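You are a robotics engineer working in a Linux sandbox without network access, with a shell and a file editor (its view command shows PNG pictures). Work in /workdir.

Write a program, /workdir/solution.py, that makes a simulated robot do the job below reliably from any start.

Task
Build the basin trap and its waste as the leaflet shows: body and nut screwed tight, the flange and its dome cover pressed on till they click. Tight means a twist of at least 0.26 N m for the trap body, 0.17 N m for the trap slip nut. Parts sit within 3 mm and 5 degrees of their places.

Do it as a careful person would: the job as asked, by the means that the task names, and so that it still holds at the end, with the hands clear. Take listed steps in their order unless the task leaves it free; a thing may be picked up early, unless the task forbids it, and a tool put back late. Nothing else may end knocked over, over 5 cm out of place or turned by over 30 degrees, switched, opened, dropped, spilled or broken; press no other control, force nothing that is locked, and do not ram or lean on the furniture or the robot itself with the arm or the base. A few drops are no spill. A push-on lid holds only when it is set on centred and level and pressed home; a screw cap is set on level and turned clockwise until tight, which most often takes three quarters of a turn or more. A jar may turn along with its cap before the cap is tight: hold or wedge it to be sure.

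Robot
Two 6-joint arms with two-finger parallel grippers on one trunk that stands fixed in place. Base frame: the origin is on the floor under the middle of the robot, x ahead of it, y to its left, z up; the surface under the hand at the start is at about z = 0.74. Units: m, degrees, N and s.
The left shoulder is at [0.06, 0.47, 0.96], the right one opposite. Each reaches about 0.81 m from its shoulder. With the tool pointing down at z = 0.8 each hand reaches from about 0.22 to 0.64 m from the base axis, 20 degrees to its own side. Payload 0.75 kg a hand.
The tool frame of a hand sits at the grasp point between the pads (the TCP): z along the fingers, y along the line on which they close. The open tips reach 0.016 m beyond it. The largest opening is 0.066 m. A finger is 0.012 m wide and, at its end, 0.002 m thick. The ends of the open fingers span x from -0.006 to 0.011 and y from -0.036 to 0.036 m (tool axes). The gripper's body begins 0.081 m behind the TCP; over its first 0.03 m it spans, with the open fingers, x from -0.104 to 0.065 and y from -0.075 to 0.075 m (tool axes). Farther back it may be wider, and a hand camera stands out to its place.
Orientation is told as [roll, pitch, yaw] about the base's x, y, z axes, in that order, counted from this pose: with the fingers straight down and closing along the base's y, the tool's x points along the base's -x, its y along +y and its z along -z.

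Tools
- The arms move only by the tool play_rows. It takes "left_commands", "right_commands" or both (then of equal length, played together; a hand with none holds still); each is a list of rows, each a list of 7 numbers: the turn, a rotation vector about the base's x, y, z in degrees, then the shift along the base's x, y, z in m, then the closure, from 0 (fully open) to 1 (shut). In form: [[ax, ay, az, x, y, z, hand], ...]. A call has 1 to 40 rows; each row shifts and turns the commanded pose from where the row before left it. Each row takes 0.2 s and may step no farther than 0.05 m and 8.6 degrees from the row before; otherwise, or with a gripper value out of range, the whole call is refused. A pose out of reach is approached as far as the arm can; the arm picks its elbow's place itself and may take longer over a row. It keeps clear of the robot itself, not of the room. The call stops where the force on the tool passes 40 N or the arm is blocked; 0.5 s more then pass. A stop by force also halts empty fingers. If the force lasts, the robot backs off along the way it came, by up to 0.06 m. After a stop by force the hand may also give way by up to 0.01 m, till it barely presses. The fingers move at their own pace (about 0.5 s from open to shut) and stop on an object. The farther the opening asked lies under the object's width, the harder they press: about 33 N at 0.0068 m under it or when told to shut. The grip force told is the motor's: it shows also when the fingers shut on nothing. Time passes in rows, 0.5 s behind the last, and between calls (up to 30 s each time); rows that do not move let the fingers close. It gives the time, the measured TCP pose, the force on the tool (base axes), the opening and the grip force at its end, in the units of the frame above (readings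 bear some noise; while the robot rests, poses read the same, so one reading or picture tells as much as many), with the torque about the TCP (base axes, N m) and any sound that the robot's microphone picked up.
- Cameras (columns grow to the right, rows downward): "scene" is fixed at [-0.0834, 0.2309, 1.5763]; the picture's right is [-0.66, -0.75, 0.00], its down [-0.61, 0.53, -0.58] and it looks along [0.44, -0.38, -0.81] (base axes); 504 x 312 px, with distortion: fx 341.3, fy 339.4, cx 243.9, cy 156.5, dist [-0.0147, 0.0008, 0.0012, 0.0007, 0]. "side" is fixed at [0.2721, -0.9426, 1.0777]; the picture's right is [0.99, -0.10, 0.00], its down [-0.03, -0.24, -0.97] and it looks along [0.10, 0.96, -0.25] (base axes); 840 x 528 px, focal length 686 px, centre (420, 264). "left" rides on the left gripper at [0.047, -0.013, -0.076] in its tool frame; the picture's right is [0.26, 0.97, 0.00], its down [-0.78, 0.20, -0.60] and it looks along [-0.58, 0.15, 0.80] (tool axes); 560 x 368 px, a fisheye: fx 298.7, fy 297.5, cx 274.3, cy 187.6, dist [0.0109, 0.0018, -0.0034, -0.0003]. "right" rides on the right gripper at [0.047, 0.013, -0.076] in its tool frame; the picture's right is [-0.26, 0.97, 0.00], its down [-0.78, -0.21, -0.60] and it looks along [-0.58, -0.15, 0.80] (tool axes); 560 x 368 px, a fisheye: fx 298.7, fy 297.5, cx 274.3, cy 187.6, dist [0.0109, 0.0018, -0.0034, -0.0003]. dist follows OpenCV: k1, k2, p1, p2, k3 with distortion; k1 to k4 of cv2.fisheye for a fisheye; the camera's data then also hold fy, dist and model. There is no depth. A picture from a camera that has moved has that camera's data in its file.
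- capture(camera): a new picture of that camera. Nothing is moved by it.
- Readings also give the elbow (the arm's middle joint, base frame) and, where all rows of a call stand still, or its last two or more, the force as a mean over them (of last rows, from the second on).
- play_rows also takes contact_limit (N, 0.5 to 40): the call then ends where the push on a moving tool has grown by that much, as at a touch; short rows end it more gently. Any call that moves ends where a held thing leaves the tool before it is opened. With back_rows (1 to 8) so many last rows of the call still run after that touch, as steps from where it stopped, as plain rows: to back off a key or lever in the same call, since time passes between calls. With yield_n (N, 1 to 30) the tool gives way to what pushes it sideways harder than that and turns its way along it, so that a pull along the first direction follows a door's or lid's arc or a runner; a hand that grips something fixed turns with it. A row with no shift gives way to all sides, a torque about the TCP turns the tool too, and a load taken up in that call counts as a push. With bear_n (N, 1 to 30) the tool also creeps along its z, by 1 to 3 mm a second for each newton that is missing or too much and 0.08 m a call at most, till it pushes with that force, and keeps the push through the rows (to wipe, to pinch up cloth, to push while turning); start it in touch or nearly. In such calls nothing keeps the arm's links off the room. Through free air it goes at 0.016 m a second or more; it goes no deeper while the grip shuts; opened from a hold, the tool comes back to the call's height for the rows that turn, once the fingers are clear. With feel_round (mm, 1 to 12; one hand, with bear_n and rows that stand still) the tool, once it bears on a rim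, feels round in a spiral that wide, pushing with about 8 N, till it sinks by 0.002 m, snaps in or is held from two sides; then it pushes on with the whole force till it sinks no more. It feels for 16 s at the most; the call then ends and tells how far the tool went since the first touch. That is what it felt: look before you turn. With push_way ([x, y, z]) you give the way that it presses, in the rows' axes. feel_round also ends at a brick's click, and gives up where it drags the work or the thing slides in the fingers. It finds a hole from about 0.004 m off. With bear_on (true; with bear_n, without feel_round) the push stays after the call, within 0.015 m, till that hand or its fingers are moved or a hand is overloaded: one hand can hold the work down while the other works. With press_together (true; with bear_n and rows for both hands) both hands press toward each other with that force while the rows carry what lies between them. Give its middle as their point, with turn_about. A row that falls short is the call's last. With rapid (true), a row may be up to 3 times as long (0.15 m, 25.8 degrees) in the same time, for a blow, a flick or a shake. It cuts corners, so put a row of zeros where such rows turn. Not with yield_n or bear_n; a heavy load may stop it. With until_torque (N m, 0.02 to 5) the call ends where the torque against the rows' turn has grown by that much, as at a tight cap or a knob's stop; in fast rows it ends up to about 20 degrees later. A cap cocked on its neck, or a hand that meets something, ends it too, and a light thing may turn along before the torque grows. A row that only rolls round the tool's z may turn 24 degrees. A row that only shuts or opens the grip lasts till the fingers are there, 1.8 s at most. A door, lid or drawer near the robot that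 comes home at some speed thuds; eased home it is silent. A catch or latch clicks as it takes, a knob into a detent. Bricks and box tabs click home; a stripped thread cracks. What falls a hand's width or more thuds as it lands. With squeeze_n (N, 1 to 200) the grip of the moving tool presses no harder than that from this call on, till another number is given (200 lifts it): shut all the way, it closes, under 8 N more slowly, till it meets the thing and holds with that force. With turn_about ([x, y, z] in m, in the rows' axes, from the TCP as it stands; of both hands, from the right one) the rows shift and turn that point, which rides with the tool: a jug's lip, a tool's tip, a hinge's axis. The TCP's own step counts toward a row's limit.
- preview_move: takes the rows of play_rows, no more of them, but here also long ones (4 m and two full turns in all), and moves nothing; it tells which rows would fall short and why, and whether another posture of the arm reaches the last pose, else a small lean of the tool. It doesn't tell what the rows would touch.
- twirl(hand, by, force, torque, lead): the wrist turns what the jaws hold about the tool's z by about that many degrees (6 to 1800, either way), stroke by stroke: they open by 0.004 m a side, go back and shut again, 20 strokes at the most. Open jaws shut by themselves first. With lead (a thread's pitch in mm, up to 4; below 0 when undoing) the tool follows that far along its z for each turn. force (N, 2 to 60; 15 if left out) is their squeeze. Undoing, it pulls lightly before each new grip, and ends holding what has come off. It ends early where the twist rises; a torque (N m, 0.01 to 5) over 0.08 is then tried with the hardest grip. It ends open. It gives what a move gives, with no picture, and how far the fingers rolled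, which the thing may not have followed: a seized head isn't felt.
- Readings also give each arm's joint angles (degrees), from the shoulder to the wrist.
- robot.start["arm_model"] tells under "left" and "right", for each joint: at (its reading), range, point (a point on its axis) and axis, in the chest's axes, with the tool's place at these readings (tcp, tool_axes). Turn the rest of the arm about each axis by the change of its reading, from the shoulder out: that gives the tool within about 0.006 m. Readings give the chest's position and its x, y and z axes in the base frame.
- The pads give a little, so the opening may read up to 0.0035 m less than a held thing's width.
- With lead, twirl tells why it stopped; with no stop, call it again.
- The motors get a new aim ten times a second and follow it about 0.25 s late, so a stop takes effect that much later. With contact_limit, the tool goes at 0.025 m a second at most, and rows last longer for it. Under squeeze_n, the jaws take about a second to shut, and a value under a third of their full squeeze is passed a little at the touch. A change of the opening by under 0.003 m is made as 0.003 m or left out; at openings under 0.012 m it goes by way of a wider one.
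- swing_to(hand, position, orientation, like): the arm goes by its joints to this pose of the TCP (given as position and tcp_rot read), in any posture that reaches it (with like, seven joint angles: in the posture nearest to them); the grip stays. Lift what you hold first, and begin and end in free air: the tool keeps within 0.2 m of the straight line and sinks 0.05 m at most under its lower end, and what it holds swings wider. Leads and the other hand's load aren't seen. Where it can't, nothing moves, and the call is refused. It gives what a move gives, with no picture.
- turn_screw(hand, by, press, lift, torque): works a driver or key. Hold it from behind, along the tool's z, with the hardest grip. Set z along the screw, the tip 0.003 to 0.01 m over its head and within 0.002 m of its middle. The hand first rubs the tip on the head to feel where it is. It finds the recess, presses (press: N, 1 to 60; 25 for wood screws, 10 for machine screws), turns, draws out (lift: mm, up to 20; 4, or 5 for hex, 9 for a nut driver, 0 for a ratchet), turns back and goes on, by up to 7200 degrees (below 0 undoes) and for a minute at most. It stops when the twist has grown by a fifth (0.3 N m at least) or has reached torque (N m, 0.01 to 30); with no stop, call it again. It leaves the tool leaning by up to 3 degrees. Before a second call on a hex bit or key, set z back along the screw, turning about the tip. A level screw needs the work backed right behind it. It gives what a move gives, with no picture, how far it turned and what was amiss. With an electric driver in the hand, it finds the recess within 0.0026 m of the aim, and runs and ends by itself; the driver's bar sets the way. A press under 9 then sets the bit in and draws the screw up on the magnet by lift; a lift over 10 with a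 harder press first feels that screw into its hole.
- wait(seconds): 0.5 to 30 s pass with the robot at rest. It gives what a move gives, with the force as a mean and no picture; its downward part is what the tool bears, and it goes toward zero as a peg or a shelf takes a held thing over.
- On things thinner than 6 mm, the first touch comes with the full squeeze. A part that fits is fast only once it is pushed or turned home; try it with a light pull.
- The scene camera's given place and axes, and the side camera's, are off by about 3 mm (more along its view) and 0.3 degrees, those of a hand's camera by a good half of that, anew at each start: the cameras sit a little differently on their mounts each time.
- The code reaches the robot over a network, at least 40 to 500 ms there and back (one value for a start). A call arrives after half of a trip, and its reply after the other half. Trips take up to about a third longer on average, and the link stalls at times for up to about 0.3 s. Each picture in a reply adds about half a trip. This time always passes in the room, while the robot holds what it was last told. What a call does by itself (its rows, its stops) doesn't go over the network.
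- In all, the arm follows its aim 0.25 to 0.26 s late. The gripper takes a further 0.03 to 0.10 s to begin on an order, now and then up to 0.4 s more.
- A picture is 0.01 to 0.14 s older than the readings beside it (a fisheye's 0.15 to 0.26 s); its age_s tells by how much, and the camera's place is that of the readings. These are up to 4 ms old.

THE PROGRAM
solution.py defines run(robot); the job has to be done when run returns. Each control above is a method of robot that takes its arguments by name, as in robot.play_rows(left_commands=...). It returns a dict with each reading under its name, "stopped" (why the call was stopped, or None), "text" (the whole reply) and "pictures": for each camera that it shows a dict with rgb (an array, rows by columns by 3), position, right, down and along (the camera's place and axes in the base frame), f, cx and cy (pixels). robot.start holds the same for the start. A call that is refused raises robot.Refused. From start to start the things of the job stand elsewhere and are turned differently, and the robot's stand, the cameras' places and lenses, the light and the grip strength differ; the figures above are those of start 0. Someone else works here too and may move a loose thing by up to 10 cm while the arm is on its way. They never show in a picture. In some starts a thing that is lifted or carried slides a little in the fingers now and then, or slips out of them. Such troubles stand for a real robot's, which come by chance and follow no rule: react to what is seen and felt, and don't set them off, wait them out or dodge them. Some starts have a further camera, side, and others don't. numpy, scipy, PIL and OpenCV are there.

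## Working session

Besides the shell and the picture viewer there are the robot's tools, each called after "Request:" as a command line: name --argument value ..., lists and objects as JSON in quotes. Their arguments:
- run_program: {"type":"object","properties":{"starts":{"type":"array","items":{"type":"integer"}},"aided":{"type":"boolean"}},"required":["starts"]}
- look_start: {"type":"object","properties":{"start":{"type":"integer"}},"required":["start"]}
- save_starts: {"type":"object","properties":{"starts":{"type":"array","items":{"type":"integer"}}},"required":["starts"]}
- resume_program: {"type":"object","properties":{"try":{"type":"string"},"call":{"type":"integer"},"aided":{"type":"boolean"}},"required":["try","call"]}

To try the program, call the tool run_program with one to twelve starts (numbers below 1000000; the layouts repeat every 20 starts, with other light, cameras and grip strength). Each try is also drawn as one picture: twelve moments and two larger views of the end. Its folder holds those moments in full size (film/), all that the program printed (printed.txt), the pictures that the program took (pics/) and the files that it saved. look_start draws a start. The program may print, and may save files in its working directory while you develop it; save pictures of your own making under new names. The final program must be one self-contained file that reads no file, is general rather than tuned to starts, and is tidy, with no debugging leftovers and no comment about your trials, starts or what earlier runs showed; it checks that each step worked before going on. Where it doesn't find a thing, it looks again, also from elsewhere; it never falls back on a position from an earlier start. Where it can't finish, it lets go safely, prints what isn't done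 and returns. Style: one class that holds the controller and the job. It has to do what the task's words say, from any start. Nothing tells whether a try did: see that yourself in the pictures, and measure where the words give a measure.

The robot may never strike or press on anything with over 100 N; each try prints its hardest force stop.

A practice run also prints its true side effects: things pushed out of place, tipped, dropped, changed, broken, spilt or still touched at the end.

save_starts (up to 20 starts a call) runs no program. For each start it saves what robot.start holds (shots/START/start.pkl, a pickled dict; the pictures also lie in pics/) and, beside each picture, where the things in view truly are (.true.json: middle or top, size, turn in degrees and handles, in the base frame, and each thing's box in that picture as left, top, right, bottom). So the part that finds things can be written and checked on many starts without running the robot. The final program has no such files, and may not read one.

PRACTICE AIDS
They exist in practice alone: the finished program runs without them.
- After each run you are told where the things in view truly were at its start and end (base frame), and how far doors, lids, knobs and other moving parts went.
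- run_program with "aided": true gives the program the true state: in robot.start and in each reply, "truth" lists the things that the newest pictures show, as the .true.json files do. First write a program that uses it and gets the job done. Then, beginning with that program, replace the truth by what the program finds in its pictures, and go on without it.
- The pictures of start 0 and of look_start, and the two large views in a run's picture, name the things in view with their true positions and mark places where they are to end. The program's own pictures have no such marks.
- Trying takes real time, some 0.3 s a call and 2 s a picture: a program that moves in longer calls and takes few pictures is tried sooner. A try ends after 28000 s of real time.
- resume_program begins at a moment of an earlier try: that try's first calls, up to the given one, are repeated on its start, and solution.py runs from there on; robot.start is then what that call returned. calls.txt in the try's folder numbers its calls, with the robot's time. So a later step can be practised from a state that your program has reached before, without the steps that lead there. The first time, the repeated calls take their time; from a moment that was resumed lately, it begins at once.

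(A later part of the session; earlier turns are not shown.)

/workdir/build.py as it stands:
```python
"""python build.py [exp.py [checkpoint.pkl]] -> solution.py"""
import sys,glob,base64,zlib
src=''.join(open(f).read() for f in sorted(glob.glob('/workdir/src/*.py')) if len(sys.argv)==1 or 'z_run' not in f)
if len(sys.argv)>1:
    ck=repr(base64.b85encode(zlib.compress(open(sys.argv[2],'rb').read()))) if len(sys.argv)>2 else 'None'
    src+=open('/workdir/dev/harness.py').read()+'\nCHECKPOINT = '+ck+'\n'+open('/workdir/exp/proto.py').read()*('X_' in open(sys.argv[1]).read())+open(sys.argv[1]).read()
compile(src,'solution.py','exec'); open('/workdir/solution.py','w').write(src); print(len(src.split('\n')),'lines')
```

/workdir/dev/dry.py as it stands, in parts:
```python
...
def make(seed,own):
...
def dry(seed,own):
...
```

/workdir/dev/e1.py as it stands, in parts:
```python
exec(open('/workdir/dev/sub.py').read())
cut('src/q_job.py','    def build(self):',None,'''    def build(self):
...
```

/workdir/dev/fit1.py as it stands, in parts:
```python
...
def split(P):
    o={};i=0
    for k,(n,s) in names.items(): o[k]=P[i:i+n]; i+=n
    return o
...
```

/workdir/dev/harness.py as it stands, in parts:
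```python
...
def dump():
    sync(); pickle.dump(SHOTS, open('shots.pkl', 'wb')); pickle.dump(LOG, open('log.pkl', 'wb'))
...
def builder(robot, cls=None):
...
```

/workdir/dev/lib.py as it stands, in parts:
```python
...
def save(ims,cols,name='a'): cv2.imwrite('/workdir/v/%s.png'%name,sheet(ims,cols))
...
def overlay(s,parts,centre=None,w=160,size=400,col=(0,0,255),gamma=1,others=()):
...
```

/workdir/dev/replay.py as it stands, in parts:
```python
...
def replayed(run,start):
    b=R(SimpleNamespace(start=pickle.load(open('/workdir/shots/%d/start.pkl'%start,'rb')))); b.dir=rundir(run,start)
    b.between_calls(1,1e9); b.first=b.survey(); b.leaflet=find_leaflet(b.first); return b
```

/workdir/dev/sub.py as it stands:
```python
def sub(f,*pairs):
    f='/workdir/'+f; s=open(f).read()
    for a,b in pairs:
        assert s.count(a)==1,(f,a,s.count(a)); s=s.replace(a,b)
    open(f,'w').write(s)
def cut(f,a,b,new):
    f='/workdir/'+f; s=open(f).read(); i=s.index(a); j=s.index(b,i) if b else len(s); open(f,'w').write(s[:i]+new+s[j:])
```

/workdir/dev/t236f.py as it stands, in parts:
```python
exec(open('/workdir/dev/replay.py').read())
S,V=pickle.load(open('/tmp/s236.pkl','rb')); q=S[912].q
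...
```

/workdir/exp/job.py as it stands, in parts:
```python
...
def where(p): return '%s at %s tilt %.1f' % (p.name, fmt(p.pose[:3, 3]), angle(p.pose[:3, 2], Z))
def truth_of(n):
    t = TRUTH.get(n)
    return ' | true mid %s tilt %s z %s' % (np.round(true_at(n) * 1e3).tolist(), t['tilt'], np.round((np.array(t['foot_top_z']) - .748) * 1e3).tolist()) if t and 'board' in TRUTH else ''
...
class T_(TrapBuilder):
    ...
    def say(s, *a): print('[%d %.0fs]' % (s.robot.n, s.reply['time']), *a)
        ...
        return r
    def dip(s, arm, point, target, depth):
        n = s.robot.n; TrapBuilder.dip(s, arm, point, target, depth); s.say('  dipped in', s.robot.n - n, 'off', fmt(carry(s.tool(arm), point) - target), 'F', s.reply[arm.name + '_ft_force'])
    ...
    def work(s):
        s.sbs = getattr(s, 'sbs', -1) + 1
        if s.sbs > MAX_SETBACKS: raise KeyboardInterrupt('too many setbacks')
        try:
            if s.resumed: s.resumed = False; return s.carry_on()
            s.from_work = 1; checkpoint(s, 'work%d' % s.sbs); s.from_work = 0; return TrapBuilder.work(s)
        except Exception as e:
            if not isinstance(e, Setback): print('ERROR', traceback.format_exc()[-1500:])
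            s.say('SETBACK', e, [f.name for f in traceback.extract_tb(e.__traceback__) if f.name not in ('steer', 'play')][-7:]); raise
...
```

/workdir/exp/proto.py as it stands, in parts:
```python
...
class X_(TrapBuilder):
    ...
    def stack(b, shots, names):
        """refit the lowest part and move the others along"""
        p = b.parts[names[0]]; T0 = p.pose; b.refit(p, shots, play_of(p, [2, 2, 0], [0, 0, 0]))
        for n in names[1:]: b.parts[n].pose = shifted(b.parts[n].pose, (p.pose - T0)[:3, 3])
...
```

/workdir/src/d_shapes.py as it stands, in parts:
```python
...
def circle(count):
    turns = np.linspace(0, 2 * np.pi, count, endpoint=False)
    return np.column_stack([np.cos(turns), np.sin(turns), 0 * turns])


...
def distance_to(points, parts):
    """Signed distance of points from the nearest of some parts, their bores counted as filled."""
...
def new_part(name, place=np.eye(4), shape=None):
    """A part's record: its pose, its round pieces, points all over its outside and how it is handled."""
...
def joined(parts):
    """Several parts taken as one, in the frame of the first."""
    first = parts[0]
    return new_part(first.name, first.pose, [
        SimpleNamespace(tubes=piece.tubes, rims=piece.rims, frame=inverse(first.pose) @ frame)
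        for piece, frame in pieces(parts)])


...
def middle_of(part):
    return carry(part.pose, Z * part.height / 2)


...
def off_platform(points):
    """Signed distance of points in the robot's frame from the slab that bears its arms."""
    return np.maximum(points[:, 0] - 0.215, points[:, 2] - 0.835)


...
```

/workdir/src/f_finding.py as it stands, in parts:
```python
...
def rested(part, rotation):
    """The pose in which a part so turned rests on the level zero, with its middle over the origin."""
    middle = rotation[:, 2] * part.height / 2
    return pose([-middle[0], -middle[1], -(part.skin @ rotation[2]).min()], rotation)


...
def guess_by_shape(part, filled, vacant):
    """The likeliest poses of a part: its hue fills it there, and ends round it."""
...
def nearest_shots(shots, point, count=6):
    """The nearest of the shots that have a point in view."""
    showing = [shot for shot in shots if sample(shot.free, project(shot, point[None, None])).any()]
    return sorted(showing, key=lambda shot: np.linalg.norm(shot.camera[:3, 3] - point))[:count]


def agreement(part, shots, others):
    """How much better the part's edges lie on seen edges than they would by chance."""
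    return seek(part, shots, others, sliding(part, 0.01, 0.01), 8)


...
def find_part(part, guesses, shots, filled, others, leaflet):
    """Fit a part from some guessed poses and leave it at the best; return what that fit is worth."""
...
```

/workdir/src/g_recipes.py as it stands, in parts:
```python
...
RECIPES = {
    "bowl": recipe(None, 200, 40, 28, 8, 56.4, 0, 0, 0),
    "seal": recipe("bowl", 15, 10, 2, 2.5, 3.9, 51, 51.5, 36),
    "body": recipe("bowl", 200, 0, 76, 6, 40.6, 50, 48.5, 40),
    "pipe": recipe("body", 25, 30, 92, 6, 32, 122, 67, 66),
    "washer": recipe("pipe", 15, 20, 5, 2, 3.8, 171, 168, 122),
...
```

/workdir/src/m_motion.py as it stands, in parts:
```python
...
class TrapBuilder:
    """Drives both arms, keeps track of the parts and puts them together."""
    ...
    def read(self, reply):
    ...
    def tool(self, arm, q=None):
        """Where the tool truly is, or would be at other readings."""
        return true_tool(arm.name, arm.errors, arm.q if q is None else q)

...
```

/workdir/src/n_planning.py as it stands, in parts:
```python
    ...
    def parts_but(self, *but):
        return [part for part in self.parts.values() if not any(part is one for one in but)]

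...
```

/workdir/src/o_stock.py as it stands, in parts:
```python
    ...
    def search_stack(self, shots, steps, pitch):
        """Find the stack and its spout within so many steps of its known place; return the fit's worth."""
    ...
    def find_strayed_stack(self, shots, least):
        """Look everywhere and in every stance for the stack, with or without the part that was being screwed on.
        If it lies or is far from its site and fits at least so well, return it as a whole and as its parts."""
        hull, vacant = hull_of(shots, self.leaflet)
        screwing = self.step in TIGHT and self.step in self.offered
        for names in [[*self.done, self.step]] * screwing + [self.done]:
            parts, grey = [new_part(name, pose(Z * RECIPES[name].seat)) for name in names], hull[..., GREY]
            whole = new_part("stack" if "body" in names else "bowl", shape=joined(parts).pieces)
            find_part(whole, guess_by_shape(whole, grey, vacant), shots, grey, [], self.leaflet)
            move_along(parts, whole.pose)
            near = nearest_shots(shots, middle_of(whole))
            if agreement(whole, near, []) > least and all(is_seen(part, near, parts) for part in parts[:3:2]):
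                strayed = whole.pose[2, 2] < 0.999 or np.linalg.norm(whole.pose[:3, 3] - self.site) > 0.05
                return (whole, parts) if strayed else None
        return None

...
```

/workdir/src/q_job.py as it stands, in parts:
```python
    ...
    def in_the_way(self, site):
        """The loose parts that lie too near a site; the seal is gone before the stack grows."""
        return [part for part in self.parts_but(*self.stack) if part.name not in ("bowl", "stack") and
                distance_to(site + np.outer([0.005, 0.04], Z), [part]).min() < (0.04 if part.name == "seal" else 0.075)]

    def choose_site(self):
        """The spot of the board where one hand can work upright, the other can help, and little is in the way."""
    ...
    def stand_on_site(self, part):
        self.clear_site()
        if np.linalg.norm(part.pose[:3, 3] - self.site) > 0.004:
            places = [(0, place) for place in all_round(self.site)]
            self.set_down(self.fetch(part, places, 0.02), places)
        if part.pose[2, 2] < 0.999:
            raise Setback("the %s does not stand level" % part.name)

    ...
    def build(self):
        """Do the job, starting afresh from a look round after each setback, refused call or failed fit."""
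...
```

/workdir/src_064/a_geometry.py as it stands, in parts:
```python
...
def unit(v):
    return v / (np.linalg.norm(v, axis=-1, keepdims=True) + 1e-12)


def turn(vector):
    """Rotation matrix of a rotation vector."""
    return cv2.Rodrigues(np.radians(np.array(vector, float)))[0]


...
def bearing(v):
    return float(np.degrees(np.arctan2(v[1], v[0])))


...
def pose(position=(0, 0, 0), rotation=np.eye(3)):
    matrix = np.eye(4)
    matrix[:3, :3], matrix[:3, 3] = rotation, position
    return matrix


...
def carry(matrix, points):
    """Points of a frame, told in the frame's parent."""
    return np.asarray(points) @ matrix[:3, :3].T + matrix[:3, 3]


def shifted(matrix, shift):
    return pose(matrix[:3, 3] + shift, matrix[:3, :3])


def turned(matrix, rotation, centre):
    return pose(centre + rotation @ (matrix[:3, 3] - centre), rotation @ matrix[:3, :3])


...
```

```bash
cd /workdir && cat > /tmp/r236.py <<'E'
exec(open('/workdir/dev/replay.py').read())
b=replayed(59,236); b.shots(40,75)
A={a.name:a for a in b.arms}
sh=b.shots(770,770)[0]; c=sh.tool[:3,3]*[1,1,0]; print('site',c)
ims=[]
for a,z in((934,959),(965,989),(1031,1056),(1292,1316)):
    shots=b.shots(a,z)
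    b.done=list(RECIPES)[:7]; b.step='flange'; b.offered={'flange'}; b.site=c
    b.stack=[new_part(n,pose(c+Z*RECIPES[n].seat)) for n in b.done]; b.parts={p.name:p for p in b.stack}
    t=time.time(); w=b.search_stack(shots,5,.02); t1=time.time()
    f=b.find_strayed_stack(shots,0.05)
    print(a,len(shots),'standing %.3f'%w,b.stack[0].pose[:3,3]*1e3,'t',t1-t,time.time()-t1)
    if f:
        whole,parts=f; near=nearest_shots(shots,middle_of(whole))
        print('  found',whole.pose[:3,3]*1e3,whole.pose[:3,2],whole.pose[:3,0],'agree',agreement(whole,near,[]),[round(agreement(p,near,parts),2) for p in parts])
        ims+=[overlay(s,[whole],middle_of(whole),260) for s in near[:3]]
        last=(whole,parts,shots)
save(ims,3)
pickle.dump(({k:v for k,v in vars(b).items() if k not in('robot','reply','first','files','dir')},last[:2]),open('/tmp/fallen.pkl','wb'))
E
OMP_NUM_THREADS=1 python /tmp/r236.py
```

```text
site [-0.11 -0.02  0.  ]
934 12 standing 0.040 [-184.36  -42.23    0.  ] t 3.588003158569336 5.244893789291382
  found [-68.95  12.43  36.73] [ 0.87 -0.48 -0.06] [-0.49 -0.86 -0.14] agree 0.148087739944458 [np.float64(0.19), np.float64(0.14), np.float64(0.14), np.float64(-0.05), -1.0, -1.0, np.float64(0.06)]
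965 12 standing 0.044 [-185.59   39.8     0.  ] t 3.809377908706665 4.549115180969238
  found [-68.03  13.14  39.26] [ 0.86 -0.5  -0.13] [-0.51 -0.85 -0.1 ] agree 0.11349626630544662 [np.float64(0.19), np.float64(0.14), np.float64(0.1), np.float64(-0.03), -1.0, -1.0, np.float64(0.0)]
1031 12 standing 0.049 [-216.24  -45.1     0.  ] t 3.1831061840057373 5.02148962020874
  found [-69.41  12.45  35.5 ] [ 0.88 -0.47  0.  ] [-0.47 -0.88  0.03] agree 0.17593276500701904 [np.float64(0.21), np.float64(0.17), np.float64(0.12), np.float64(0.06), -1.0, -1.0, np.float64(0.16)]
1292 12 standing 0.077 [-192.79   23.97    0.  ] t 2.703470468521118 4.966869354248047
  found [-68.78  12.63  35.79] [ 0.87 -0.49 -0.06] [-0.49 -0.87  0.  ] agree 0.0962849110364914 [np.float64(0.17), np.float64(0.16), np.float64(0.07), np.float64(-0.04), -1.0, -1.0, np.float64(0.07)]
```

```bash
cd /workdir && cat > /tmp/ed.py <<'E'
exec(open('/workdir/dev/sub.py').read())
sub('src/o_stock.py',
('''            find_part(whole, guess_by_shape(whole, grey, vacant), shots, grey, [], self.leaflet)
''','''            find_part(whole, guess_by_shape(whole, grey, vacant), shots, grey, [], self.leaflet)
            propped = [shifted(turned(whole.pose, turn(way * 4), middle_of(whole)), Z * rise)
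                       for way in (0 * Z, *circle(4)) for rise in (-0.005, 0, 0.005)]
            find_part(whole, propped, shots, grey, [], self.leaflet)
'''))
E
python /tmp/ed.py;  OMP_NUM_THREADS=1 python /tmp/r236.py; cat /tmp/dry_own.txt | cut -c1-220
```

```text
site [-0.11 -0.02  0.  ]
934 12 standing 0.040 [-184.36  -42.23    0.  ] t 3.6940605640411377 7.0359110832214355
  found [-68.89  12.39  36.23] [ 0.88 -0.47 -0.  ] [-0.46 -0.85 -0.26] agree 0.22439266741275787 [np.float64(0.21), np.float64(0.18), np.float64(0.21), np.float64(0.03), -1.0, -1.0, np.float64(0.17)]
965 12 standing 0.044 [-185.59   39.8     0.  ] t 3.6104772090911865 6.50609827041626
  found [-69.09  12.86  36.34] [ 0.88 -0.47 -0.01] [-0.46 -0.85 -0.26] agree 0.22170783579349518 [np.float64(0.23), np.float64(0.19), np.float64(0.21), np.float64(0.04), -1.0, -1.0, np.float64(0.17)]
1031 12 standing 0.049 [-216.24  -45.1     0.  ] t 3.1542487144470215 7.626206874847412
  found [-69.45  12.51  35.73] [ 0.88 -0.47 -0.  ] [-0.46 -0.85 -0.25] agree 0.21115444600582123 [np.float64(0.21), np.float64(0.18), np.float64(0.21), np.float64(0.06), -1.0, -1.0, np.float64(0.16)]
1292 12 standing 0.077 [-192.79   23.97    0.  ] t 2.7295310497283936 7.82238245010376
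  found [-69.11  12.72  35.36] [ 0.88 -0.47 -0.  ] [-0.45 -0.86 -0.25] agree 0.20725072920322418 [np.float64(0.2), np.float64(0.2), np.float64(0.21), np.float64(0.03), -1.0, -1.0, np.float64(0.19)]
0 L0 OK t37 reach [0.53 0.51] bowl: set nut 0 [ -52. -144.] set bowl 0 [-112.   60.] seal: NOVIEW seal body: pipe: washer: ring: nut: flange: basket: dome:
1 L1 OK t35 reach [0.53 0.57] bowl: set bowl 0 [-112.   12.] seal: body: set body 0 [ -16. -216.] pipe: washer: ring: nut: flange: basket: dome:
2 L2 OK t36 reach [0.52 0.53] bowl: set bowl 0 [-76.   0.] seal: NOVIEW seal body: set body 0 [ 20. 120.] pipe: washer: ring: nut: flange: basket: dome:
```

View /workdir/v/a.png

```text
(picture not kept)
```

```bash
cd /workdir && python build.py && python dev/lint.py; cut -c1-230 /tmp/dry_own.txt; pgrep -f dry.py; cat > dev/fallen.py <<'E'
"""planning-only rescue of a fallen stack: python dev/fallen.py seed0 seed1"""
import sys; A=sys.argv[1:]; sys.argv=['x']
exec(open('/workdir/dev/dry.py').read())
def one(seed):
    b,desc=make(seed,True); r=b.rng; n=[3,7][seed//20%2 if 0 else r.integers(2)]
    b.site=b.choose_site(); b.done=list(RECIPES)[:n]; b.step=list(RECIPES)[n]
    for k in b.done: del b.parts[k]
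    for p in b.in_the_way(b.site): del b.parts[p.name]
    parts=[new_part(k,pose(Z*RECIPES[k].seat)) for k in b.done]; whole=new_part('stack',shape=joined(parts).pieces)
    for _ in range(100):
        yaw=r.uniform(-180,180); R=turn(Z*yaw)@turn(X*92*r.choice([-1,1]))
        whole.pose=rested(whole,R); d=unit(R[:,2]*[1,1,0]); whole.pose=shifted(whole.pose,b.site+d*(whole.height/2+r.uniform(0,.04))+r.normal(0,.015,3)*[1,1,0])
        pts=carry(whole.pose,whole.skin)
        if distance_to(pts,b.fixtures).min()<0: whole.pose=shifted(whole.pose,Z*.008); pts=carry(whole.pose,whole.skin)
        if distance_to(pts,b.parts_but()).min()>.002 and b.off_platform(pts).min()>0: break
    b.parts['stack']=whole; b.stack=[]; t=time.time(); head='%d %s n%d dir %4.0f mid %s'%(seed,desc,n,bearing(d),(middle_of(whole)[:2]*1e3).round())
    try: b.stand_on_site(whole); res='OK'
    except Exception as e: res='FAIL %s %s'%(e,[f.name for f in traceback.extract_tb(e.__traceback__)][-4:])
    print(head,res,'t%d'%(time.time()-t),' '.join(b.log),flush=True)
for seed in range(int(A[0]),int(A[1])): one(seed)
E
OMP_NUM_THREADS=1 timeout 540 python dev/fallen.py 0 30
```

```text
2173 lines
unused def run
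unused def __init__
undefined set()
unknown self. set()
long []
0 L0 OK t37 reach [0.53 0.51] bowl: set nut 0 [ -52. -144.] set bowl 0 [-112.   60.] seal: NOVIEW seal body: pipe: washer: ring: nut: flange: basket: dome:
1 L1 OK t35 reach [0.53 0.57] bowl: set bowl 0 [-112.   12.] seal: body: set body 0 [ -16. -216.] pipe: washer: ring: nut: flange: basket: dome:
2 L2 OK t36 reach [0.52 0.53] bowl: set bowl 0 [-76.   0.] seal: NOVIEW seal body: set body 0 [ 20. 120.] pipe: washer: ring: nut: flange: basket: dome:
3 L3 OK t34 reach [0.52 0.57] bowl: set bowl 0 [-112.   24.] seal: body: set body 0 [  44. -216.] pipe: washer: ring: nut: flange: basket: dome:
4 L4 OK t33 reach [0.58 0.52] bowl: set nut 0 [-112.   24.] set bowl 0 [-112. -108.] seal: body: set body 0 [  -4. -204.] pipe: washer: ring: nut: flange: basket: dome:
5 L5 OK t35 reach [0.52 0.52] bowl: set bowl 0 [-112.  -84.] seal: body: set body 0 [-112. -216.] pipe: washer: ring: nut: flange: basket: dome:
6 L6 OK t30 reach [0.54 0.58] bowl: set bowl 0 [-112.   72.] seal: body: set body 0 [  8. 156.] pipe: washer: ring: nut: flange: basket: dome:
7 L7 OK t35 reach [0.52 0.52] bowl: set nut 0 [ 20. 108.] set bowl 0 [-112.  -60.] seal: body: pipe: washer: ring: nut: flange: basket: dome:
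8 L8 OK t34 reach [0.52 0.53] bowl: set bowl 0 [-112.   48.] seal: body: set body 0 [ -52. -144.] pipe: washer: ring: nut: flange: basket: dome:
9 L9 OK t35 reach [0.52 0.55] bowl: set bowl 0 [-112.   60.] seal: body: set body 0 [ -64. -144.] pipe: set pipe 0 [-112. -144.] washer: ring: nut: flange: basket: dome:
10 L10 OK t33 reach [0.52 0.53] bowl: set bowl 0 [-112.   48.] seal: body: set body 0 [  8. -96.] pipe: washer: ring: nut: flange: basket: dome:
11 L11 OK t29 reach [0.56 0.52] bowl: set bowl 0 [-112.  -36.] seal: body: set body 0 [ -28. -144.] pipe: washer: ring: nut: flange: basket: dome:
12 L12 OK t33 reach [0.58 0.46] bowl: set bowl 0 [-112.   72.] seal: body: set body 0 [-112. -204.] pipe: washer: ring: nut: flange: basket: dome:
13 L13 OK t32 reach [0.56 0.52] bowl: set bowl 0 [-112.  -84.] seal: body: set body 0 [   8. -216.] pipe: washer: ring: nut: flange: basket: dome:
14 L14 OK t31 reach [0.63 0.52] bowl: set nut 0 [ -40. -228.] set bowl 0 [-112.  -24.] seal: body: set body 0 [-112. -156.] pipe: washer: ring: nut: flange: basket: dome:
23625
0 L0 n7 dir  -52 mid [-64. -33.] OK t0 set stack 0 [-112.   60.]
1 L1 n3 dir   72 mid [-111.   89.] OK t1 set stack 0 [-112.   12.]
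2 L2 n7 dir   17 mid [ 0. 62.] OK t0 set stack 0 [-76.   0.]
3 L3 n7 dir   -5 mid [-3.  7.] OK t0 set stack 0 [-112.   24.]
4 L4 n7 dir   19 mid [  6. -66.] OK t79 set stack 92 [-60. -32.] set stack 0 [-112. -108.]
5 L5 n7 dir   21 mid [ -7. -29.] OK t12 set stack 0 [-112. -216.] set stack 0 [-112.  -84.]
6 L6 n3 dir -146 mid [-177.   45.] OK t44 set stack 92 [-28. -94.] set stack 0 [-112.   72.]
7 L7 n7 dir   53 mid [-55.  26.] OK t1 set stack 0 [-112.  -60.]
8 L8 n7 dir  -95 mid [-125.  -85.] OK t1 set stack 0 [-112.   48.]
9 L9 n3 dir   40 mid [-77.  69.] OK t1 set stack 0 [-112.   60.]
10 L10 n7 dir  -63 mid [-74. -72.] OK t1 set stack 0 [-112.   48.]
11 L11 n3 dir   90 mid [-119.   45.] OK t1 set stack 0 [-112.  -36.]
12 L12 n7 dir  -29 mid [ 9. 14.] OK t0 set stack 0 [-112.   72.]
13 L13 n7 dir   38 mid [-18.   8.] OK t33 set stack 92 [  75. -162.] set stack 0 [-112.  -84.]
14 L14 n3 dir -176 mid [-205.   10.] OK t6 set stack 0 [ -40. -204.] set stack 0 [-112.  -24.]
15 L15 n7 dir   24 mid [-35. 106.] FAIL the stack cannot be brought to its place as it is held ['restage', 'set_down', 'set_down', 'bring'] t9 
16 L16 n7 dir -115 mid [-134. -150.] OK t1 set stack 0 [-112.  -96.]
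17 L17 n7 dir   89 mid [-101.  124.] OK t0 set stack 0 [-112.   12.]
18 L18 n7 dir  -38 mid [  13. -126.] OK t0 set stack 0 [-112.  -48.]
19 L19 n7 dir -123 mid [-141. -165.] OK t29 set stack 92 [177.  27.] set stack 0 [-112.  -84.]
20 L0 n7 dir   76 mid [-85. 154.] OK t1 set stack 0 [-112.   60.]
21 L1 n3 dir  -52 mid [-32. -59.] OK t0 set stack 0 [-112.   12.]
22 L2 n7 dir  -18 mid [-1. -6.] OK t0 set stack 0 [-76.   0.]
23 L3 n3 dir  -39 mid [-95. -11.] OK t1 set stack 0 [-112.   24.]
24 L4 n3 dir   56 mid [-68. -44.] OK t0 set stack 0 [-112. -108.]
25 L5 n7 dir   87 mid [-78.   3.] OK t1 set stack 0 [-112.  -84.]
26 L6 n7 dir   -6 mid [-1. 83.] OK t0 set stack 0 [-112.   72.]
27 L7 n3 dir -101 mid [-108. -136.] OK t1 set stack 0 [-112.  -60.]
28 L8 n7 dir   49 mid [-43. 139.] OK t0 set stack 0 [-112.   48.]
29 L9 n7 dir   92 mid [-119.  167.] OK t113 set stack 92 [ -1. -63.] set stack 0 [-112.   60.]
```

```bash
cd /workdir && python - <<'E'
import glob
d='runs/059_start236'
num=lambda f:int(f.split('/')[-1].split('_')[0])
files=sorted([f for f in glob.glob(d+'/pics/*.png') if num(f)>0],key=num)
L=[l.split() for l in open(d+'/calls.txt')]
calls=[int(l[0]) for l in L if l[3]=='capture']
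F=dict(zip(map(num,files),calls)); print({k:v for k,v in F.items() if 905<k<1000})
print([l[0] for l in L if l[3]=='swing_to' and int(l[0])>700][:12])
print([' '.join(l) for l in L if F[959]-1<int(l[0])<F[965]+1])
E
tail -6 /tmp/dry_own.txt | cut -c1-200
```

```text
{908: 848, 911: 851, 912: 852, 913: 853, 934: 873, 936: 875, 938: 877, 940: 879, 942: 881, 944: 883, 948: 887, 950: 889, 952: 891, 954: 893, 957: 895, 959: 897, 965: 903, 967: 905, 969: 907, 971: 909, 973: 911, 975: 913, 979: 917, 981: 919, 983: 921, 985: 923, 987: 925, 989: 927, 995: 932, 998: 935}
['829', '833', '835', '871', '885', '899', '915', '929', '966', '980', '994', '1028']
['897 1641.1 s capture', '898 1646.6 s play_rows', '899 1647.4 s swing_to', '900 1651.4 s play_rows', '901 1652.2 s play_rows', '902 1656.8 s play_rows', '903 1656.9 s capture']
14 L14 OK t31 reach [0.63 0.52] bowl: set nut 0 [ -40. -228.] set bowl 0 [-112.  -24.] seal: body: set body 0 [-112. -156.] pipe: washer: ring: nut: flange: basket: dome:
15 L15 OK t32 reach [0.57 0.52] bowl: set bowl 0 [-112.   60.] seal: body: set body 0 [-40. -72.] pipe: washer: ring: nut: flange: basket: dome:
16 L16 OK t34 reach [0.59 0.53] bowl: set nut 0 [-112. -228.] set bowl 0 [-112.  -96.] seal: body: set body 0 [  -4. -216.] pipe: washer: ring: nut: flange: basket: set basket 0 [-124.   48.] dome:
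17 L17 OK t32 reach [0.52 0.57] bowl: set bowl 0 [-112.   12.] seal: body: set body 0 [-112. -204.] pipe: washer: ring: nut: flange: basket: dome:
18 L18 OK t31 reach [0.51 0.53] bowl: set bowl 0 [-112.  -48.] seal: body: set body 0 [ -16. -204.] pipe: washer: ring: nut: flange: basket: dome:
19 L19 OK t89 reach [0.52 0.57] bowl: set nut 0 [-40.  60.] set bowl 0 [-112.  -84.] seal: body: set body 94 [   6. -116.] set body 0 [  -4. -156.] pipe: washer: ring: nut: flange: basket: dome:
```

```bash
cd /workdir && cat > /tmp/mk.py <<'E'
exec(open('/workdir/dev/replay.py').read())
b=replayed(59,236); b.shots(30,75)
c=b.shots(770,770)[0].tool[:3,3]*[1,1,0]; b.shots(934,959)
b.done=list(RECIPES)[:7]; b.step='flange'; b.offered=set(); b.site=c; b.tightness={'body':.39,'nut':.33}
b.stack=[new_part(n,pose(c+Z*RECIPES[n].seat)) for n in b.done]; b.parts={p.name:p for p in b.stack}
V={k:v for k,v in vars(b).items() if k not in('robot','reply','first','files','dir')}; V['from_work']=1; V['rehome']=1
pickle.dump((899,V,{}),open('/workdir/v/ck_236.pkl','wb'))
E
OMP_NUM_THREADS=1 python /tmp/mk.py && cat > /tmp/ed.py <<'E'
exec(open('/workdir/dev/sub.py').read())
sub('exp/job.py',('''    def dip(s, arm,''','''    def search_stack(s, *a):
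        r = TrapBuilder.search_stack(s, *a); s.say('search_stack %.2f' % r, where(s.stack[0]), truth_of('bowl')); return r
    def find_strayed_stack(s, *a):
        r = TrapBuilder.find_strayed_stack(s, *a); s.say('STRAYED', r and (where(r[0]), len(r[1]))); return r
    def has_caught(s, arm):
        r = TrapBuilder.has_caught(s, arm); s.say('CAUGHT?', r, truth_of('bowl')); return r
    def dip(s, arm,'''))
E
python /tmp/ed.py && python build.py exp/job.py v/ck_236.pkl
```

```text
2481 lines
```

Request:
resume_program --try "059_start236" --call 899 --aided true

```text
start 236: the program ran to its end; ended at 2464 s after 367 calls; force stops 0; side effects: none; picture: runs/068_start236/film.png
truly, at the start (base frame, m): trap bowl middle [0.415, 0.041, 0.773], turned -122.0 degrees; large trap seal middle [0.399, 0.183, 0.757], turned -90.0 degrees; trap inlet pipe middle [0.554, 0.14, 0.8], turned -84.0 degrees; trap cone washer middle [0.464, 0.283, 0.758], turned -90.0 degrees; trap slip ring middle [0.384, 0.284, 0.756], turned -90.0 degrees; hair catcher basket middle [0.604, 0.013, 0.767], turned 180.0 degrees; trap body middle [0.567, -0.09, 0.789], turned -90.0 degrees; trap slip nut middle [0.384, -0.044, 0.76], turned 74.0 degrees; basin waste flange middle [0.596, -0.201, 0.771], turned -11.0 degrees; waste dome cover middle [0.492, -0.299, 0.747], turned -169.0 degrees; teal work board middle [0.473, 0.058, 0.753], turned -90.0 degrees
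truly, at the end (base frame, m): trap bowl middle [0.362, 0.039, 0.773], turned 128.0 degrees; large trap seal middle [0.363, 0.039, 0.786], turned 97.0 degrees; trap inlet pipe middle [0.363, 0.038, 0.866], turned 151.0 degrees; trap cone washer middle [0.362, 0.038, 0.873], turned 142.0 degrees; trap slip ring middle [0.362, 0.038, 0.878], turned 142.0 degrees; hair catcher basket middle [0.363, 0.038, 0.944], turned 148.0 degrees; trap body middle [0.351, 0.032, 0.829], turned -146.0 degrees; trap slip nut middle [0.362, 0.039, 0.872], turned -158.0 degrees; basin waste flange middle [0.363, 0.038, 0.926], turned 19.0 degrees; waste dome cover middle [0.363, 0.038, 0.962], turned -85.0 degrees
-2.2, 2.4, -1.6]
   [1261] SOUND ['heard: snap']
[1261 2453s]   lowered: left [0.1, -0.3, 5.4] in 5 push 12.0 F [-1.2, 1.2, 13.1]
[1265 2463s] ARRIVE left None 21 [-0.8, 0.2, 3.5] [-0.1, -0.3, -0.4, 0.1, 0.2, -0.1] rows 124 slack [0.1, -0.6, -0.2, -0.0, -0.2, 0.2] [1.22, 0.36] q [10.0, -15.0, 90.0, 0.0, 90.0, -0.0]
[1266 2464s] finished ['bowl', 'seal', 'body', 'washer', 'ring', 'nut', 'pipe', 'flange', 'basket', 'dome']
                                                                                                                                                                                                                                                                                                                                                                                                                                                                                                                                                                                                                                                                                                                                                                                                                                                                                                                                                                                                                                                                                                                                                                                                                                                                                                                   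                                                                                                                                                                                                                                                                                                                                                                                                                                                                                                                                                                                                                                                                                                                                                             
[1266 2464s] finished 10 setbacks 1
cpu 62.7 MB 360 calls 368 pictures 84
```

```bash
cd /workdir && grep -v ARRIVE runs/068_start236/printed.txt | cut -c1-210 | head -70; grep -n "checkpoint" runs/064_start246/printed.txt | head -8; grep -n "checkpoint" runs/064_start247/printed.txt | head -12
```

```text
home off [array([-0.,  0., -0.,  0.,  0., -0.]), array([ 0., -0., -0., -0.,  0.,  0.])]
checkpoint work0 call 901
[932 1737s] search_stack 0.05 bowl at [-182.1, -4.2, 0.0] tilt 0.0  | true mid [-47.0, 1.0, 36.0] tilt 90 z [0.0, 71.0]
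[932 1737s] STRAYED ('stack at [-69.6, 13.6, 36.5] tilt 90.4', 7)
[932 1737s] doubts [] found 10
[932 1737s] plan stack 24 places -> None cpu 0.5
[932 1737s] plan stack 24 places -> ('left', 'slant 0', 'lean 0', 'cost 0', [32.0, 38.0, 83.0, -1.0, 57.0, 3.0]) cpu 0.6
[932 1737s] plan stack 24 places -> ('left', 'slant 0', 'lean 0', 'cost 0', [23.0, 43.0, 74.0, -1.0, 61.0, -6.0]) cpu 0.5
[932 1737s] plan stack 24 places -> ('left', 'slant 0', 'lean 0', 'cost 0', [38.0, 44.0, 71.0, -1.0, 63.0, -6.0]) cpu 0.5
[932 1737s] plan stack 24 places -> ('left', 'slant 10', 'lean 10', 'cost 0', [35.0, 49.0, 63.0, -2.0, 56.0, 7.0]) cpu 0.5
[932 1737s] plan stack 24 places -> ('right', 'slant 10', 'lean 10', 'cost 0', [49.0, 25.0, 108.0, -4.0, 35.0, 4.0]) cpu 0.8
[932 1737s] plan stack 24 places -> ('right', 'slant 10', 'lean 10', 'cost 0', [43.0, 31.0, 97.0, -3.0, 40.0, -3.0]) cpu 0.7
[932 1737s] plan stack 24 places -> ('right', 'slant 10', 'lean 10', 'cost 0', [53.0, 32.0, 96.0, -1.0, 41.0, -9.0]) cpu 0.9
[932 1737s] plan stack 24 places -> ('right', 'slant 10', 'lean 10', 'cost 0', [48.0, 38.0, 84.0, -4.0, 46.0, 3.0]) cpu 0.8
[932 1737s] plan stack 192 places -> ('left', 'slant 80', 'lean 32', 'cost 36', [37.0, 63.0, 43.0, 31.0, 80.0, 1.0]) cpu 1.2
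[935 1766s] refit stack at [-68.7, 12.6, 36.3] tilt 90.5 moved [0.9, -1.1, -0.3] (0.295, True) 
[938 1771s] refit stack at [-69.0, 12.0, 35.3] tilt 90.2 moved [-0.3, -0.6, -1.0] (0.287, True) 
[943 1780s]   settled [-0.9, 0.5, -0.3] in 4
[945 1783s] closed gap 57.0
[947 1784s] hold stack change [1.1, 0.7, -0.4] [-0.8 -0.1  0. ] agree 0.28 gap 57.0
[948 1793s] brought to [68.0, 216.0, 0.0] q [   0.   48.   99.   96.   71. -146.]
[949 1793s] hold stack change [0.0, -0.1, 0.1] [-0.   0.1 -0. ] agree 0.23 gap 57.0
[954 1803s]   lowered: left [0.8, 0.2, 0.9] in 4 push 3.0 F [-2.0, -0.1, 1.1]
[959 1807s] refit stack at [68.8, 215.4, -0.4] tilt 0.0 moved [-0.1, -0.6, 0.0] (0.238, True) 
[961 1816s] plan stack 24 places -> ('left', 'slant 50', 'lean 50', 'cost 10', [5.0, 52.0, 72.0, 50.0, 74.0, -121.0]) cpu 0.7
[965 1828s] refit stack at [68.6, 215.5, 0.0] tilt 0.0 moved [-0.2, 0.1, 0.4] (0.229, True) 
[968 1832s] refit stack at [68.8, 215.4, 0.3] tilt 0.0 moved [0.3, -0.1, 0.2] (0.234, True) 
[972 1839s]   settled [-0.2, 0.1, 0.7] in 3
[974 1842s] closed gap 56.3
[976 1844s] hold stack change [0.1, 0.4, 0.3] [ 0.1 -0.2  0. ] agree 0.25 gap 56.3
[977 1849s] brought to [-111.5, -19.4, 0.0] q [  39.   48.   75.   51.   72. -118.]
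[978 1849s] hold stack change [0.1, 0.1, -0.1] [-0.1  0.1  0. ] agree 0.25 gap 56.3
[983 1859s]   lowered: left [0.3, -0.3, 1.9] in 4 push 3.0 F [-1.2, -0.2, 0.7]
[988 1863s] refit stack at [-110.5, -20.1, 0.3] tilt 0.0 moved [0.5, -0.3, -0.2] (0.251, True) 
[988 1863s] SETBACK the stack had to be stood on its site again ['work', 'work', 'take_stock', 'take_stock', 'rescue_stack']
Setback: the stack had to be stood on its site again
checkpoint work1 call 988
[1024 1960s] search_stack 0.16 bowl at [-111.7, -18.9, 0.0] tilt 0.0  | true mid [-111.0, -19.0, 25.0] tilt 0 z [0.0, 50.0]
[1024 1960s] doubts [] found 10
[1030 1985s] stock bowl at [-110.7, -19.9, 0.0] tilt 0.0  | true mid [-111.0, -19.0, 25.0] tilt 0 z [0.0, 50.0]
[1030 1985s] stock seal at [-110.7, -19.9, 36.0] tilt 0.0  | true mid [-111.0, -18.0, 38.0] tilt 0 z [36.0, 40.0]
[1030 1985s] stock body at [-110.7, -19.9, 40.0] tilt 0.0  | true mid [-122.0, -26.0, 81.0] tilt 0 z [40.0, 122.0]
[1030 1985s] stock washer at [-110.7, -19.9, 122.0] tilt 0.0  | true mid [-111.0, -19.0, 125.0] tilt 0 z [122.0, 129.0]
[1030 1985s] stock ring at [-110.7, -19.9, 129.0] tilt 0.0  | true mid [-111.0, -20.0, 130.0] tilt 0 z [129.0, 132.0]
[1030 1985s] stock nut at [-110.7, -19.9, 112.0] tilt 0.0  | true mid [-111.0, -19.0, 124.0] tilt 0 z [112.0, 136.0]
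[1030 1985s] stock basket at [130.9, -44.8, 0.1] tilt 0.0  | true mid [131.0, -45.0, 19.0] tilt 0 z [0.0, 38.0]
[1030 1985s] stock flange at [122.3, -260.2, 0.1] tilt 0.0  | true mid [121.0, -260.0, 23.0] tilt 0 z [0.0, 46.0]
[1030 1985s] stock dome at [22.2, -358.8, -7.9] tilt 0.0  | true mid [19.0, -357.0, -1.0] tilt 0 z [-8.0, 7.0]
[1030 1985s] stock pipe at [-110.3, -19.4, 66.3] tilt 0.5  | true mid [-111.0, -19.0, 118.0] tilt 0 z [66.0, 171.0]
checkpoint 01_pipe call 1030
[1030 1985s] === STEP pipe
[1033 1991s] inspect pipe at [-110.5, -19.7, 123.4] tilt 1.9 (0.196, True) stack moved [0.1, -0.6] agree 0.19  | true mid [-111.0, -19.0, 118.0] tilt 0 z [66.0, 171.0]
[1033 1991s]   proud 57.7
[1045 2017s]   dipped in 7 off [-0.1, 0.4, 0.5] F [2.3, -3.1, 1.2]
[1056 2041s]   lowered: left [0.6, -0.4, 0.4] in 11 push 0.0 F [3.5, -4.2, 4.9]
[1062 2054s] inspect pipe at [-112.7, -21.2, 66.6] tilt 1.3 (0.191, True) stack moved [0.5, 0.1] agree 0.20  | true mid [-111.0, -19.0, 118.0] tilt 0 z [66.0, 171.0]
[1062 2054s]   proud 0.8
checkpoint 02_flange call 1062
[1062 2054s] === STEP flange
[1066 2070s] plan flange 24 places -> ('right', 'slant 20', 'lean 20', 'cost 4', [28.0, 46.0, 71.0, -4.0, 41.0, 1.0]) cpu 0.1
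[1069 2075s] refit flange at [121.9, -259.7, -0.0] tilt 0.0 moved [-0.4, 0.5, -0.1] (0.136, True)  | true mid [121.0, -260.0, 23.0] tilt 0 z [0.0, 46.0]
[1072 2080s] refit flange at [121.7, -260.1, -0.2] tilt 0.0 moved [-0.1, -0.4, -0.1] (0.145, True)  | true mid [121.0, -260.0, 23.0] tilt 0 z [0.0, 46.0]
[1076 2086s]   settled [0.0, 0.2, -0.9] in 3
[1078 2088s] closed gap 57.5
[1080 2090s] hold flange change [0.0, 0.7, -0.5] [ 0.5  0.6 -0. ] agree 0.18 gap 57.5
[1081 2097s] brought to [-110.6, -19.5, 157.0] q [61. 36. 54. -3. 68. -0.]
[1085 2105s] hold flange change [0.4, -0.0, -0.3] [0.2 0.7 0. ] agree 0.18 gap 57.0
[1085 2105s] sight: off axis [-0.1, 0.8] z 185.1 tilt [0.  0.9] base tilt [0. 0.] stack moved [-0.3, -0.8] agree 0.20
[1088 2108s] hold flange change [0.8, 0.2, -0.9] [0.1 0.5 0. ] agree 0.18 gap 57.0
[1088 2108s] sight: off axis [-0.5, -0.8] z 176.9 tilt [0.2 0.5] base tilt [0. 0.] stack moved [-0.1, 0.0] agree 0.20
1:checkpoint work0 call 0
41:checkpoint 01_bowl call 56
59:checkpoint 02_seal call 81
106:checkpoint 03_body call 196
192:checkpoint hold353 call 353
198:checkpoint hold373 call 373
204:checkpoint hold393 call 393
220:checkpoint 04_pipe call 488
1:checkpoint work0 call 0
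41:checkpoint 01_bowl call 57
75:checkpoint 02_seal call 114
117:checkpoint 03_body call 214
149:checkpoint hold288 call 288
155:checkpoint hold309 call 309
161:checkpoint hold329 call 329
172:checkpoint work1 call 343
207:checkpoint 04_body call 399
212:checkpoint hold402 call 402
234:checkpoint 05_pipe call 532
262:checkpoint 06_washer call 581
```

```bash
cd /workdir && cp -r src src_068 && cat exp/job.py > exp/catch.py && cat >> exp/catch.py <<'E'
class U_(T_):
    bias = X * .007; dips = 0
    def on_axis(s, h): return T_.on_axis(s, h) + (s.bias if s.arms[0].held or s.arms[1].held else 0) * (s.step in s.offered)
    def lower(s, arm, goal, most, *a):
        T_.lower(s, arm, goal, most, *a)
        if s.step in s.offered and not getattr(s, 'testing', 0): s.bias = Y * .01
    def has_caught(s, arm):
        s.testing = 1; r = T_.has_caught(s, arm); s.testing = 0; s.bias = 0 * X; return r
    def take_hold(s, part):
        T_.take_hold(s, part); raise KeyboardInterrupt('enough')
def experiment(robot):
    b = builder(robot, U_); b.sbs = -1; b.resumed = True; b.build()
E
python build.py exp/catch.py runs/064_start246/ck_03_body.pkl
```

```text
2493 lines
```

Request:
resume_program --try "064_start246" --call 196 --aided true

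```text
start 246: the program ran to its end; ended at 695 s after 113 calls; force stops 0; side effects: bt body is still touched; picture: runs/069_start246/film.png
truly, at the start (base frame, m): trap bowl middle [0.378, -0.152, 0.773], turned 179.0 degrees; large trap seal middle [0.397, 0.094, 0.757], turned -88.0 degrees; trap inlet pipe middle [0.558, 0.22, 0.8], turned -107.0 degrees; trap cone washer middle [0.459, 0.185, 0.758], turned -88.0 degrees; trap slip ring middle [0.379, 0.183, 0.756], turned -88.0 degrees; hair catcher basket middle [0.619, 0.159, 0.767], turned 38.0 degrees; trap body middle [0.55, -0.1, 0.774], turned 39.0 degrees; trap slip nut middle [0.354, -0.074, 0.76], turned -60.0 degrees; basin waste flange middle [0.507, -0.211, 0.771], turned 133.0 degrees; waste dome cover middle [0.403, -0.284, 0.755], turned -173.0 degrees; teal work board middle [0.476, -0.039, 0.753], turned -88.0 degrees
truly, at the end (base frame, m): trap bowl middle [0.361, 0.033, 0.773], turned -173.0 degrees; large trap seal middle [0.361, 0.033, 0.786], turned -151.0 degrees; trap inlet pipe middle [0.558, 0.22, 0.8], turned -107.0 degrees; trap cone washer middle [0.459, 0.186, 0.758], turned -88.0 degrees; trap slip ring middle [0.379, 0.183, 0.756], turned -88.0 degrees; hair catcher basket middle [0.619, 0.159, 0.767], turned 38.0 degrees; trap body middle [0.375, 0.03, 0.836], turned -13.0 degrees; trap slip nut middle [0.354, -0.074, 0.76], turned -60.0 degrees; basin waste flange middle [0.507, -0.211, 0.771], turned 133.0 degrees; waste dome cover middle [0.403, -0.284, 0.755], turned -173.0 degrees; teal work board middle [0.476, -0.039, 0.753], turned -88.0 degrees; purple work board middle [0.574, -0.05, 0.536], turned -90.0 degrees; yellow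 nail lacquer middle [0.474, -0.25, 0.564], turned -90.0 degrees; basin trap leaflet middle [0.812, -0.028, 0.873], turned -85.0 degrees
       ~~~~~~~~~~~~~~~~~~~~^^^^^^^^^
  File "solution.py", line 2085, in build_in
    return self.screw(part, arm)
           ~~~~~~~~~~^^^^^^^^^^^
  File "solution.py", line 2056, in screw
    arm = arm or self.take_hold(part)
                 ~~~~~~~~~~~~~~^^^^^^
  File "solution.py", line 2490, in take_hold
    T_.take_hold(s, part); raise KeyboardInterrupt('enough')
                           ^^^^^^^^^^^^^^^^^^^^^^^^^^^^^^^^^
KeyboardInterrupt: enough

                                                                                                                                                                                                                                                                                                                                                                                                                                                                                                                                                                                                                                                                                                                                                                                                                                                                                                                                                                                                                                                                                                                                                                                                                                                                                                                                                                                                                                                                                                                                                                                                                                                                                                                                                                                                                                                                          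                                                                                                  
pt('enough')
                           ^^^^^^^^^^^^^^^^^^^^^^^^^^^^^^^^^
KeyboardInterrupt: enough

cpu 6.0 MB 233 calls 114 pictures 22
```

```bash
cd /workdir; grep -E "sight|dipped|lowered|CAUGHT|stroke|regrip|SETB" runs/069_start246/printed.txt | cut -c1-200
```

```text
[224 533s]   lowered: left [-0.2, 0.4, 1.9] in 4 push 3.0 F [0.8, 1.6, 2.4]
[253 593s] sight: off axis [0.7, 7.1] z 61.2 tilt [ 0.6 -5.7] base tilt [0. 0.] stack moved [0.7, -0.6] agree 0.20
[256 596s] sight: off axis [-0.7, -0.6] z 53.9 tilt [-0.1  0.6] base tilt [0. 0.] stack moved [0.8, -0.3] agree 0.18
[264 610s]   dipped in 8 off [-0.3, -0.2, 0.9] F [-3.4, 4.5, -1.4]
[269 619s]   lowered: left [0.5, 0.3, 1.0] in 5 push 9.0 F [0.3, 0.6, 6.7]
[271 619s] sight: off axis [6.9, -6.7] z 49.7 tilt [ 0.8 -1.2] base tilt [0. 0.] stack moved [-0.9, -1.4] agree 0.16
[273 622s] CAUGHT? False  | true mid [-112.0, 72.0, 25.0] tilt 0 z [0.0, 50.0]
[276 624s] sight: off axis [-0.9, -2.0] z 54.3 tilt [0.1 0.5] base tilt [0. 0.] stack moved [0.2, 0.3] agree 0.18
[279 630s]   dipped in 2 off [-0.8, 0.3, 1.2] F [-1.8, 2.9, -1.7]
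[280 632s]   lowered: left [-0.6, -0.5, 0.5] in 1 push 0.0 F [0.0, -1.3, 0.4]
[282 632s] sight: off axis [-2.9, -8.5] z 49.1 tilt [ 0.6 -0.5] base tilt [0. 0.] stack moved [1.1, -1.8] agree 0.17
[286 639s]   lowered: left [-0.4, 0.8, 0.4] in 2 push 0.0 F [1.9, -1.4, -2.0]
[286 639s] CAUGHT? True  | true mid [-111.0, 73.0, 25.0] tilt 0 z [0.0, 50.0]
[295 669s] stroke left q5 162..-151 18:0.02/0.2/z137.0 18:-0.04/0.2/z136.5 18:-0.01/0.0/z136.6 18:0.00/0.1/z135.9 18:0.04/0.1/z135.8 18:0.01/0.0/z135.5 18:-0.01/0.2/z135.0
[309 695s] regrip body at [-110.2, 74.5, 49.3] tilt 1.0 stack moved [1.3, 0.6] agree 0.07  | true mid [-99.0, 72.0, 88.0] tilt 1 z [46.0, 129.0]
```

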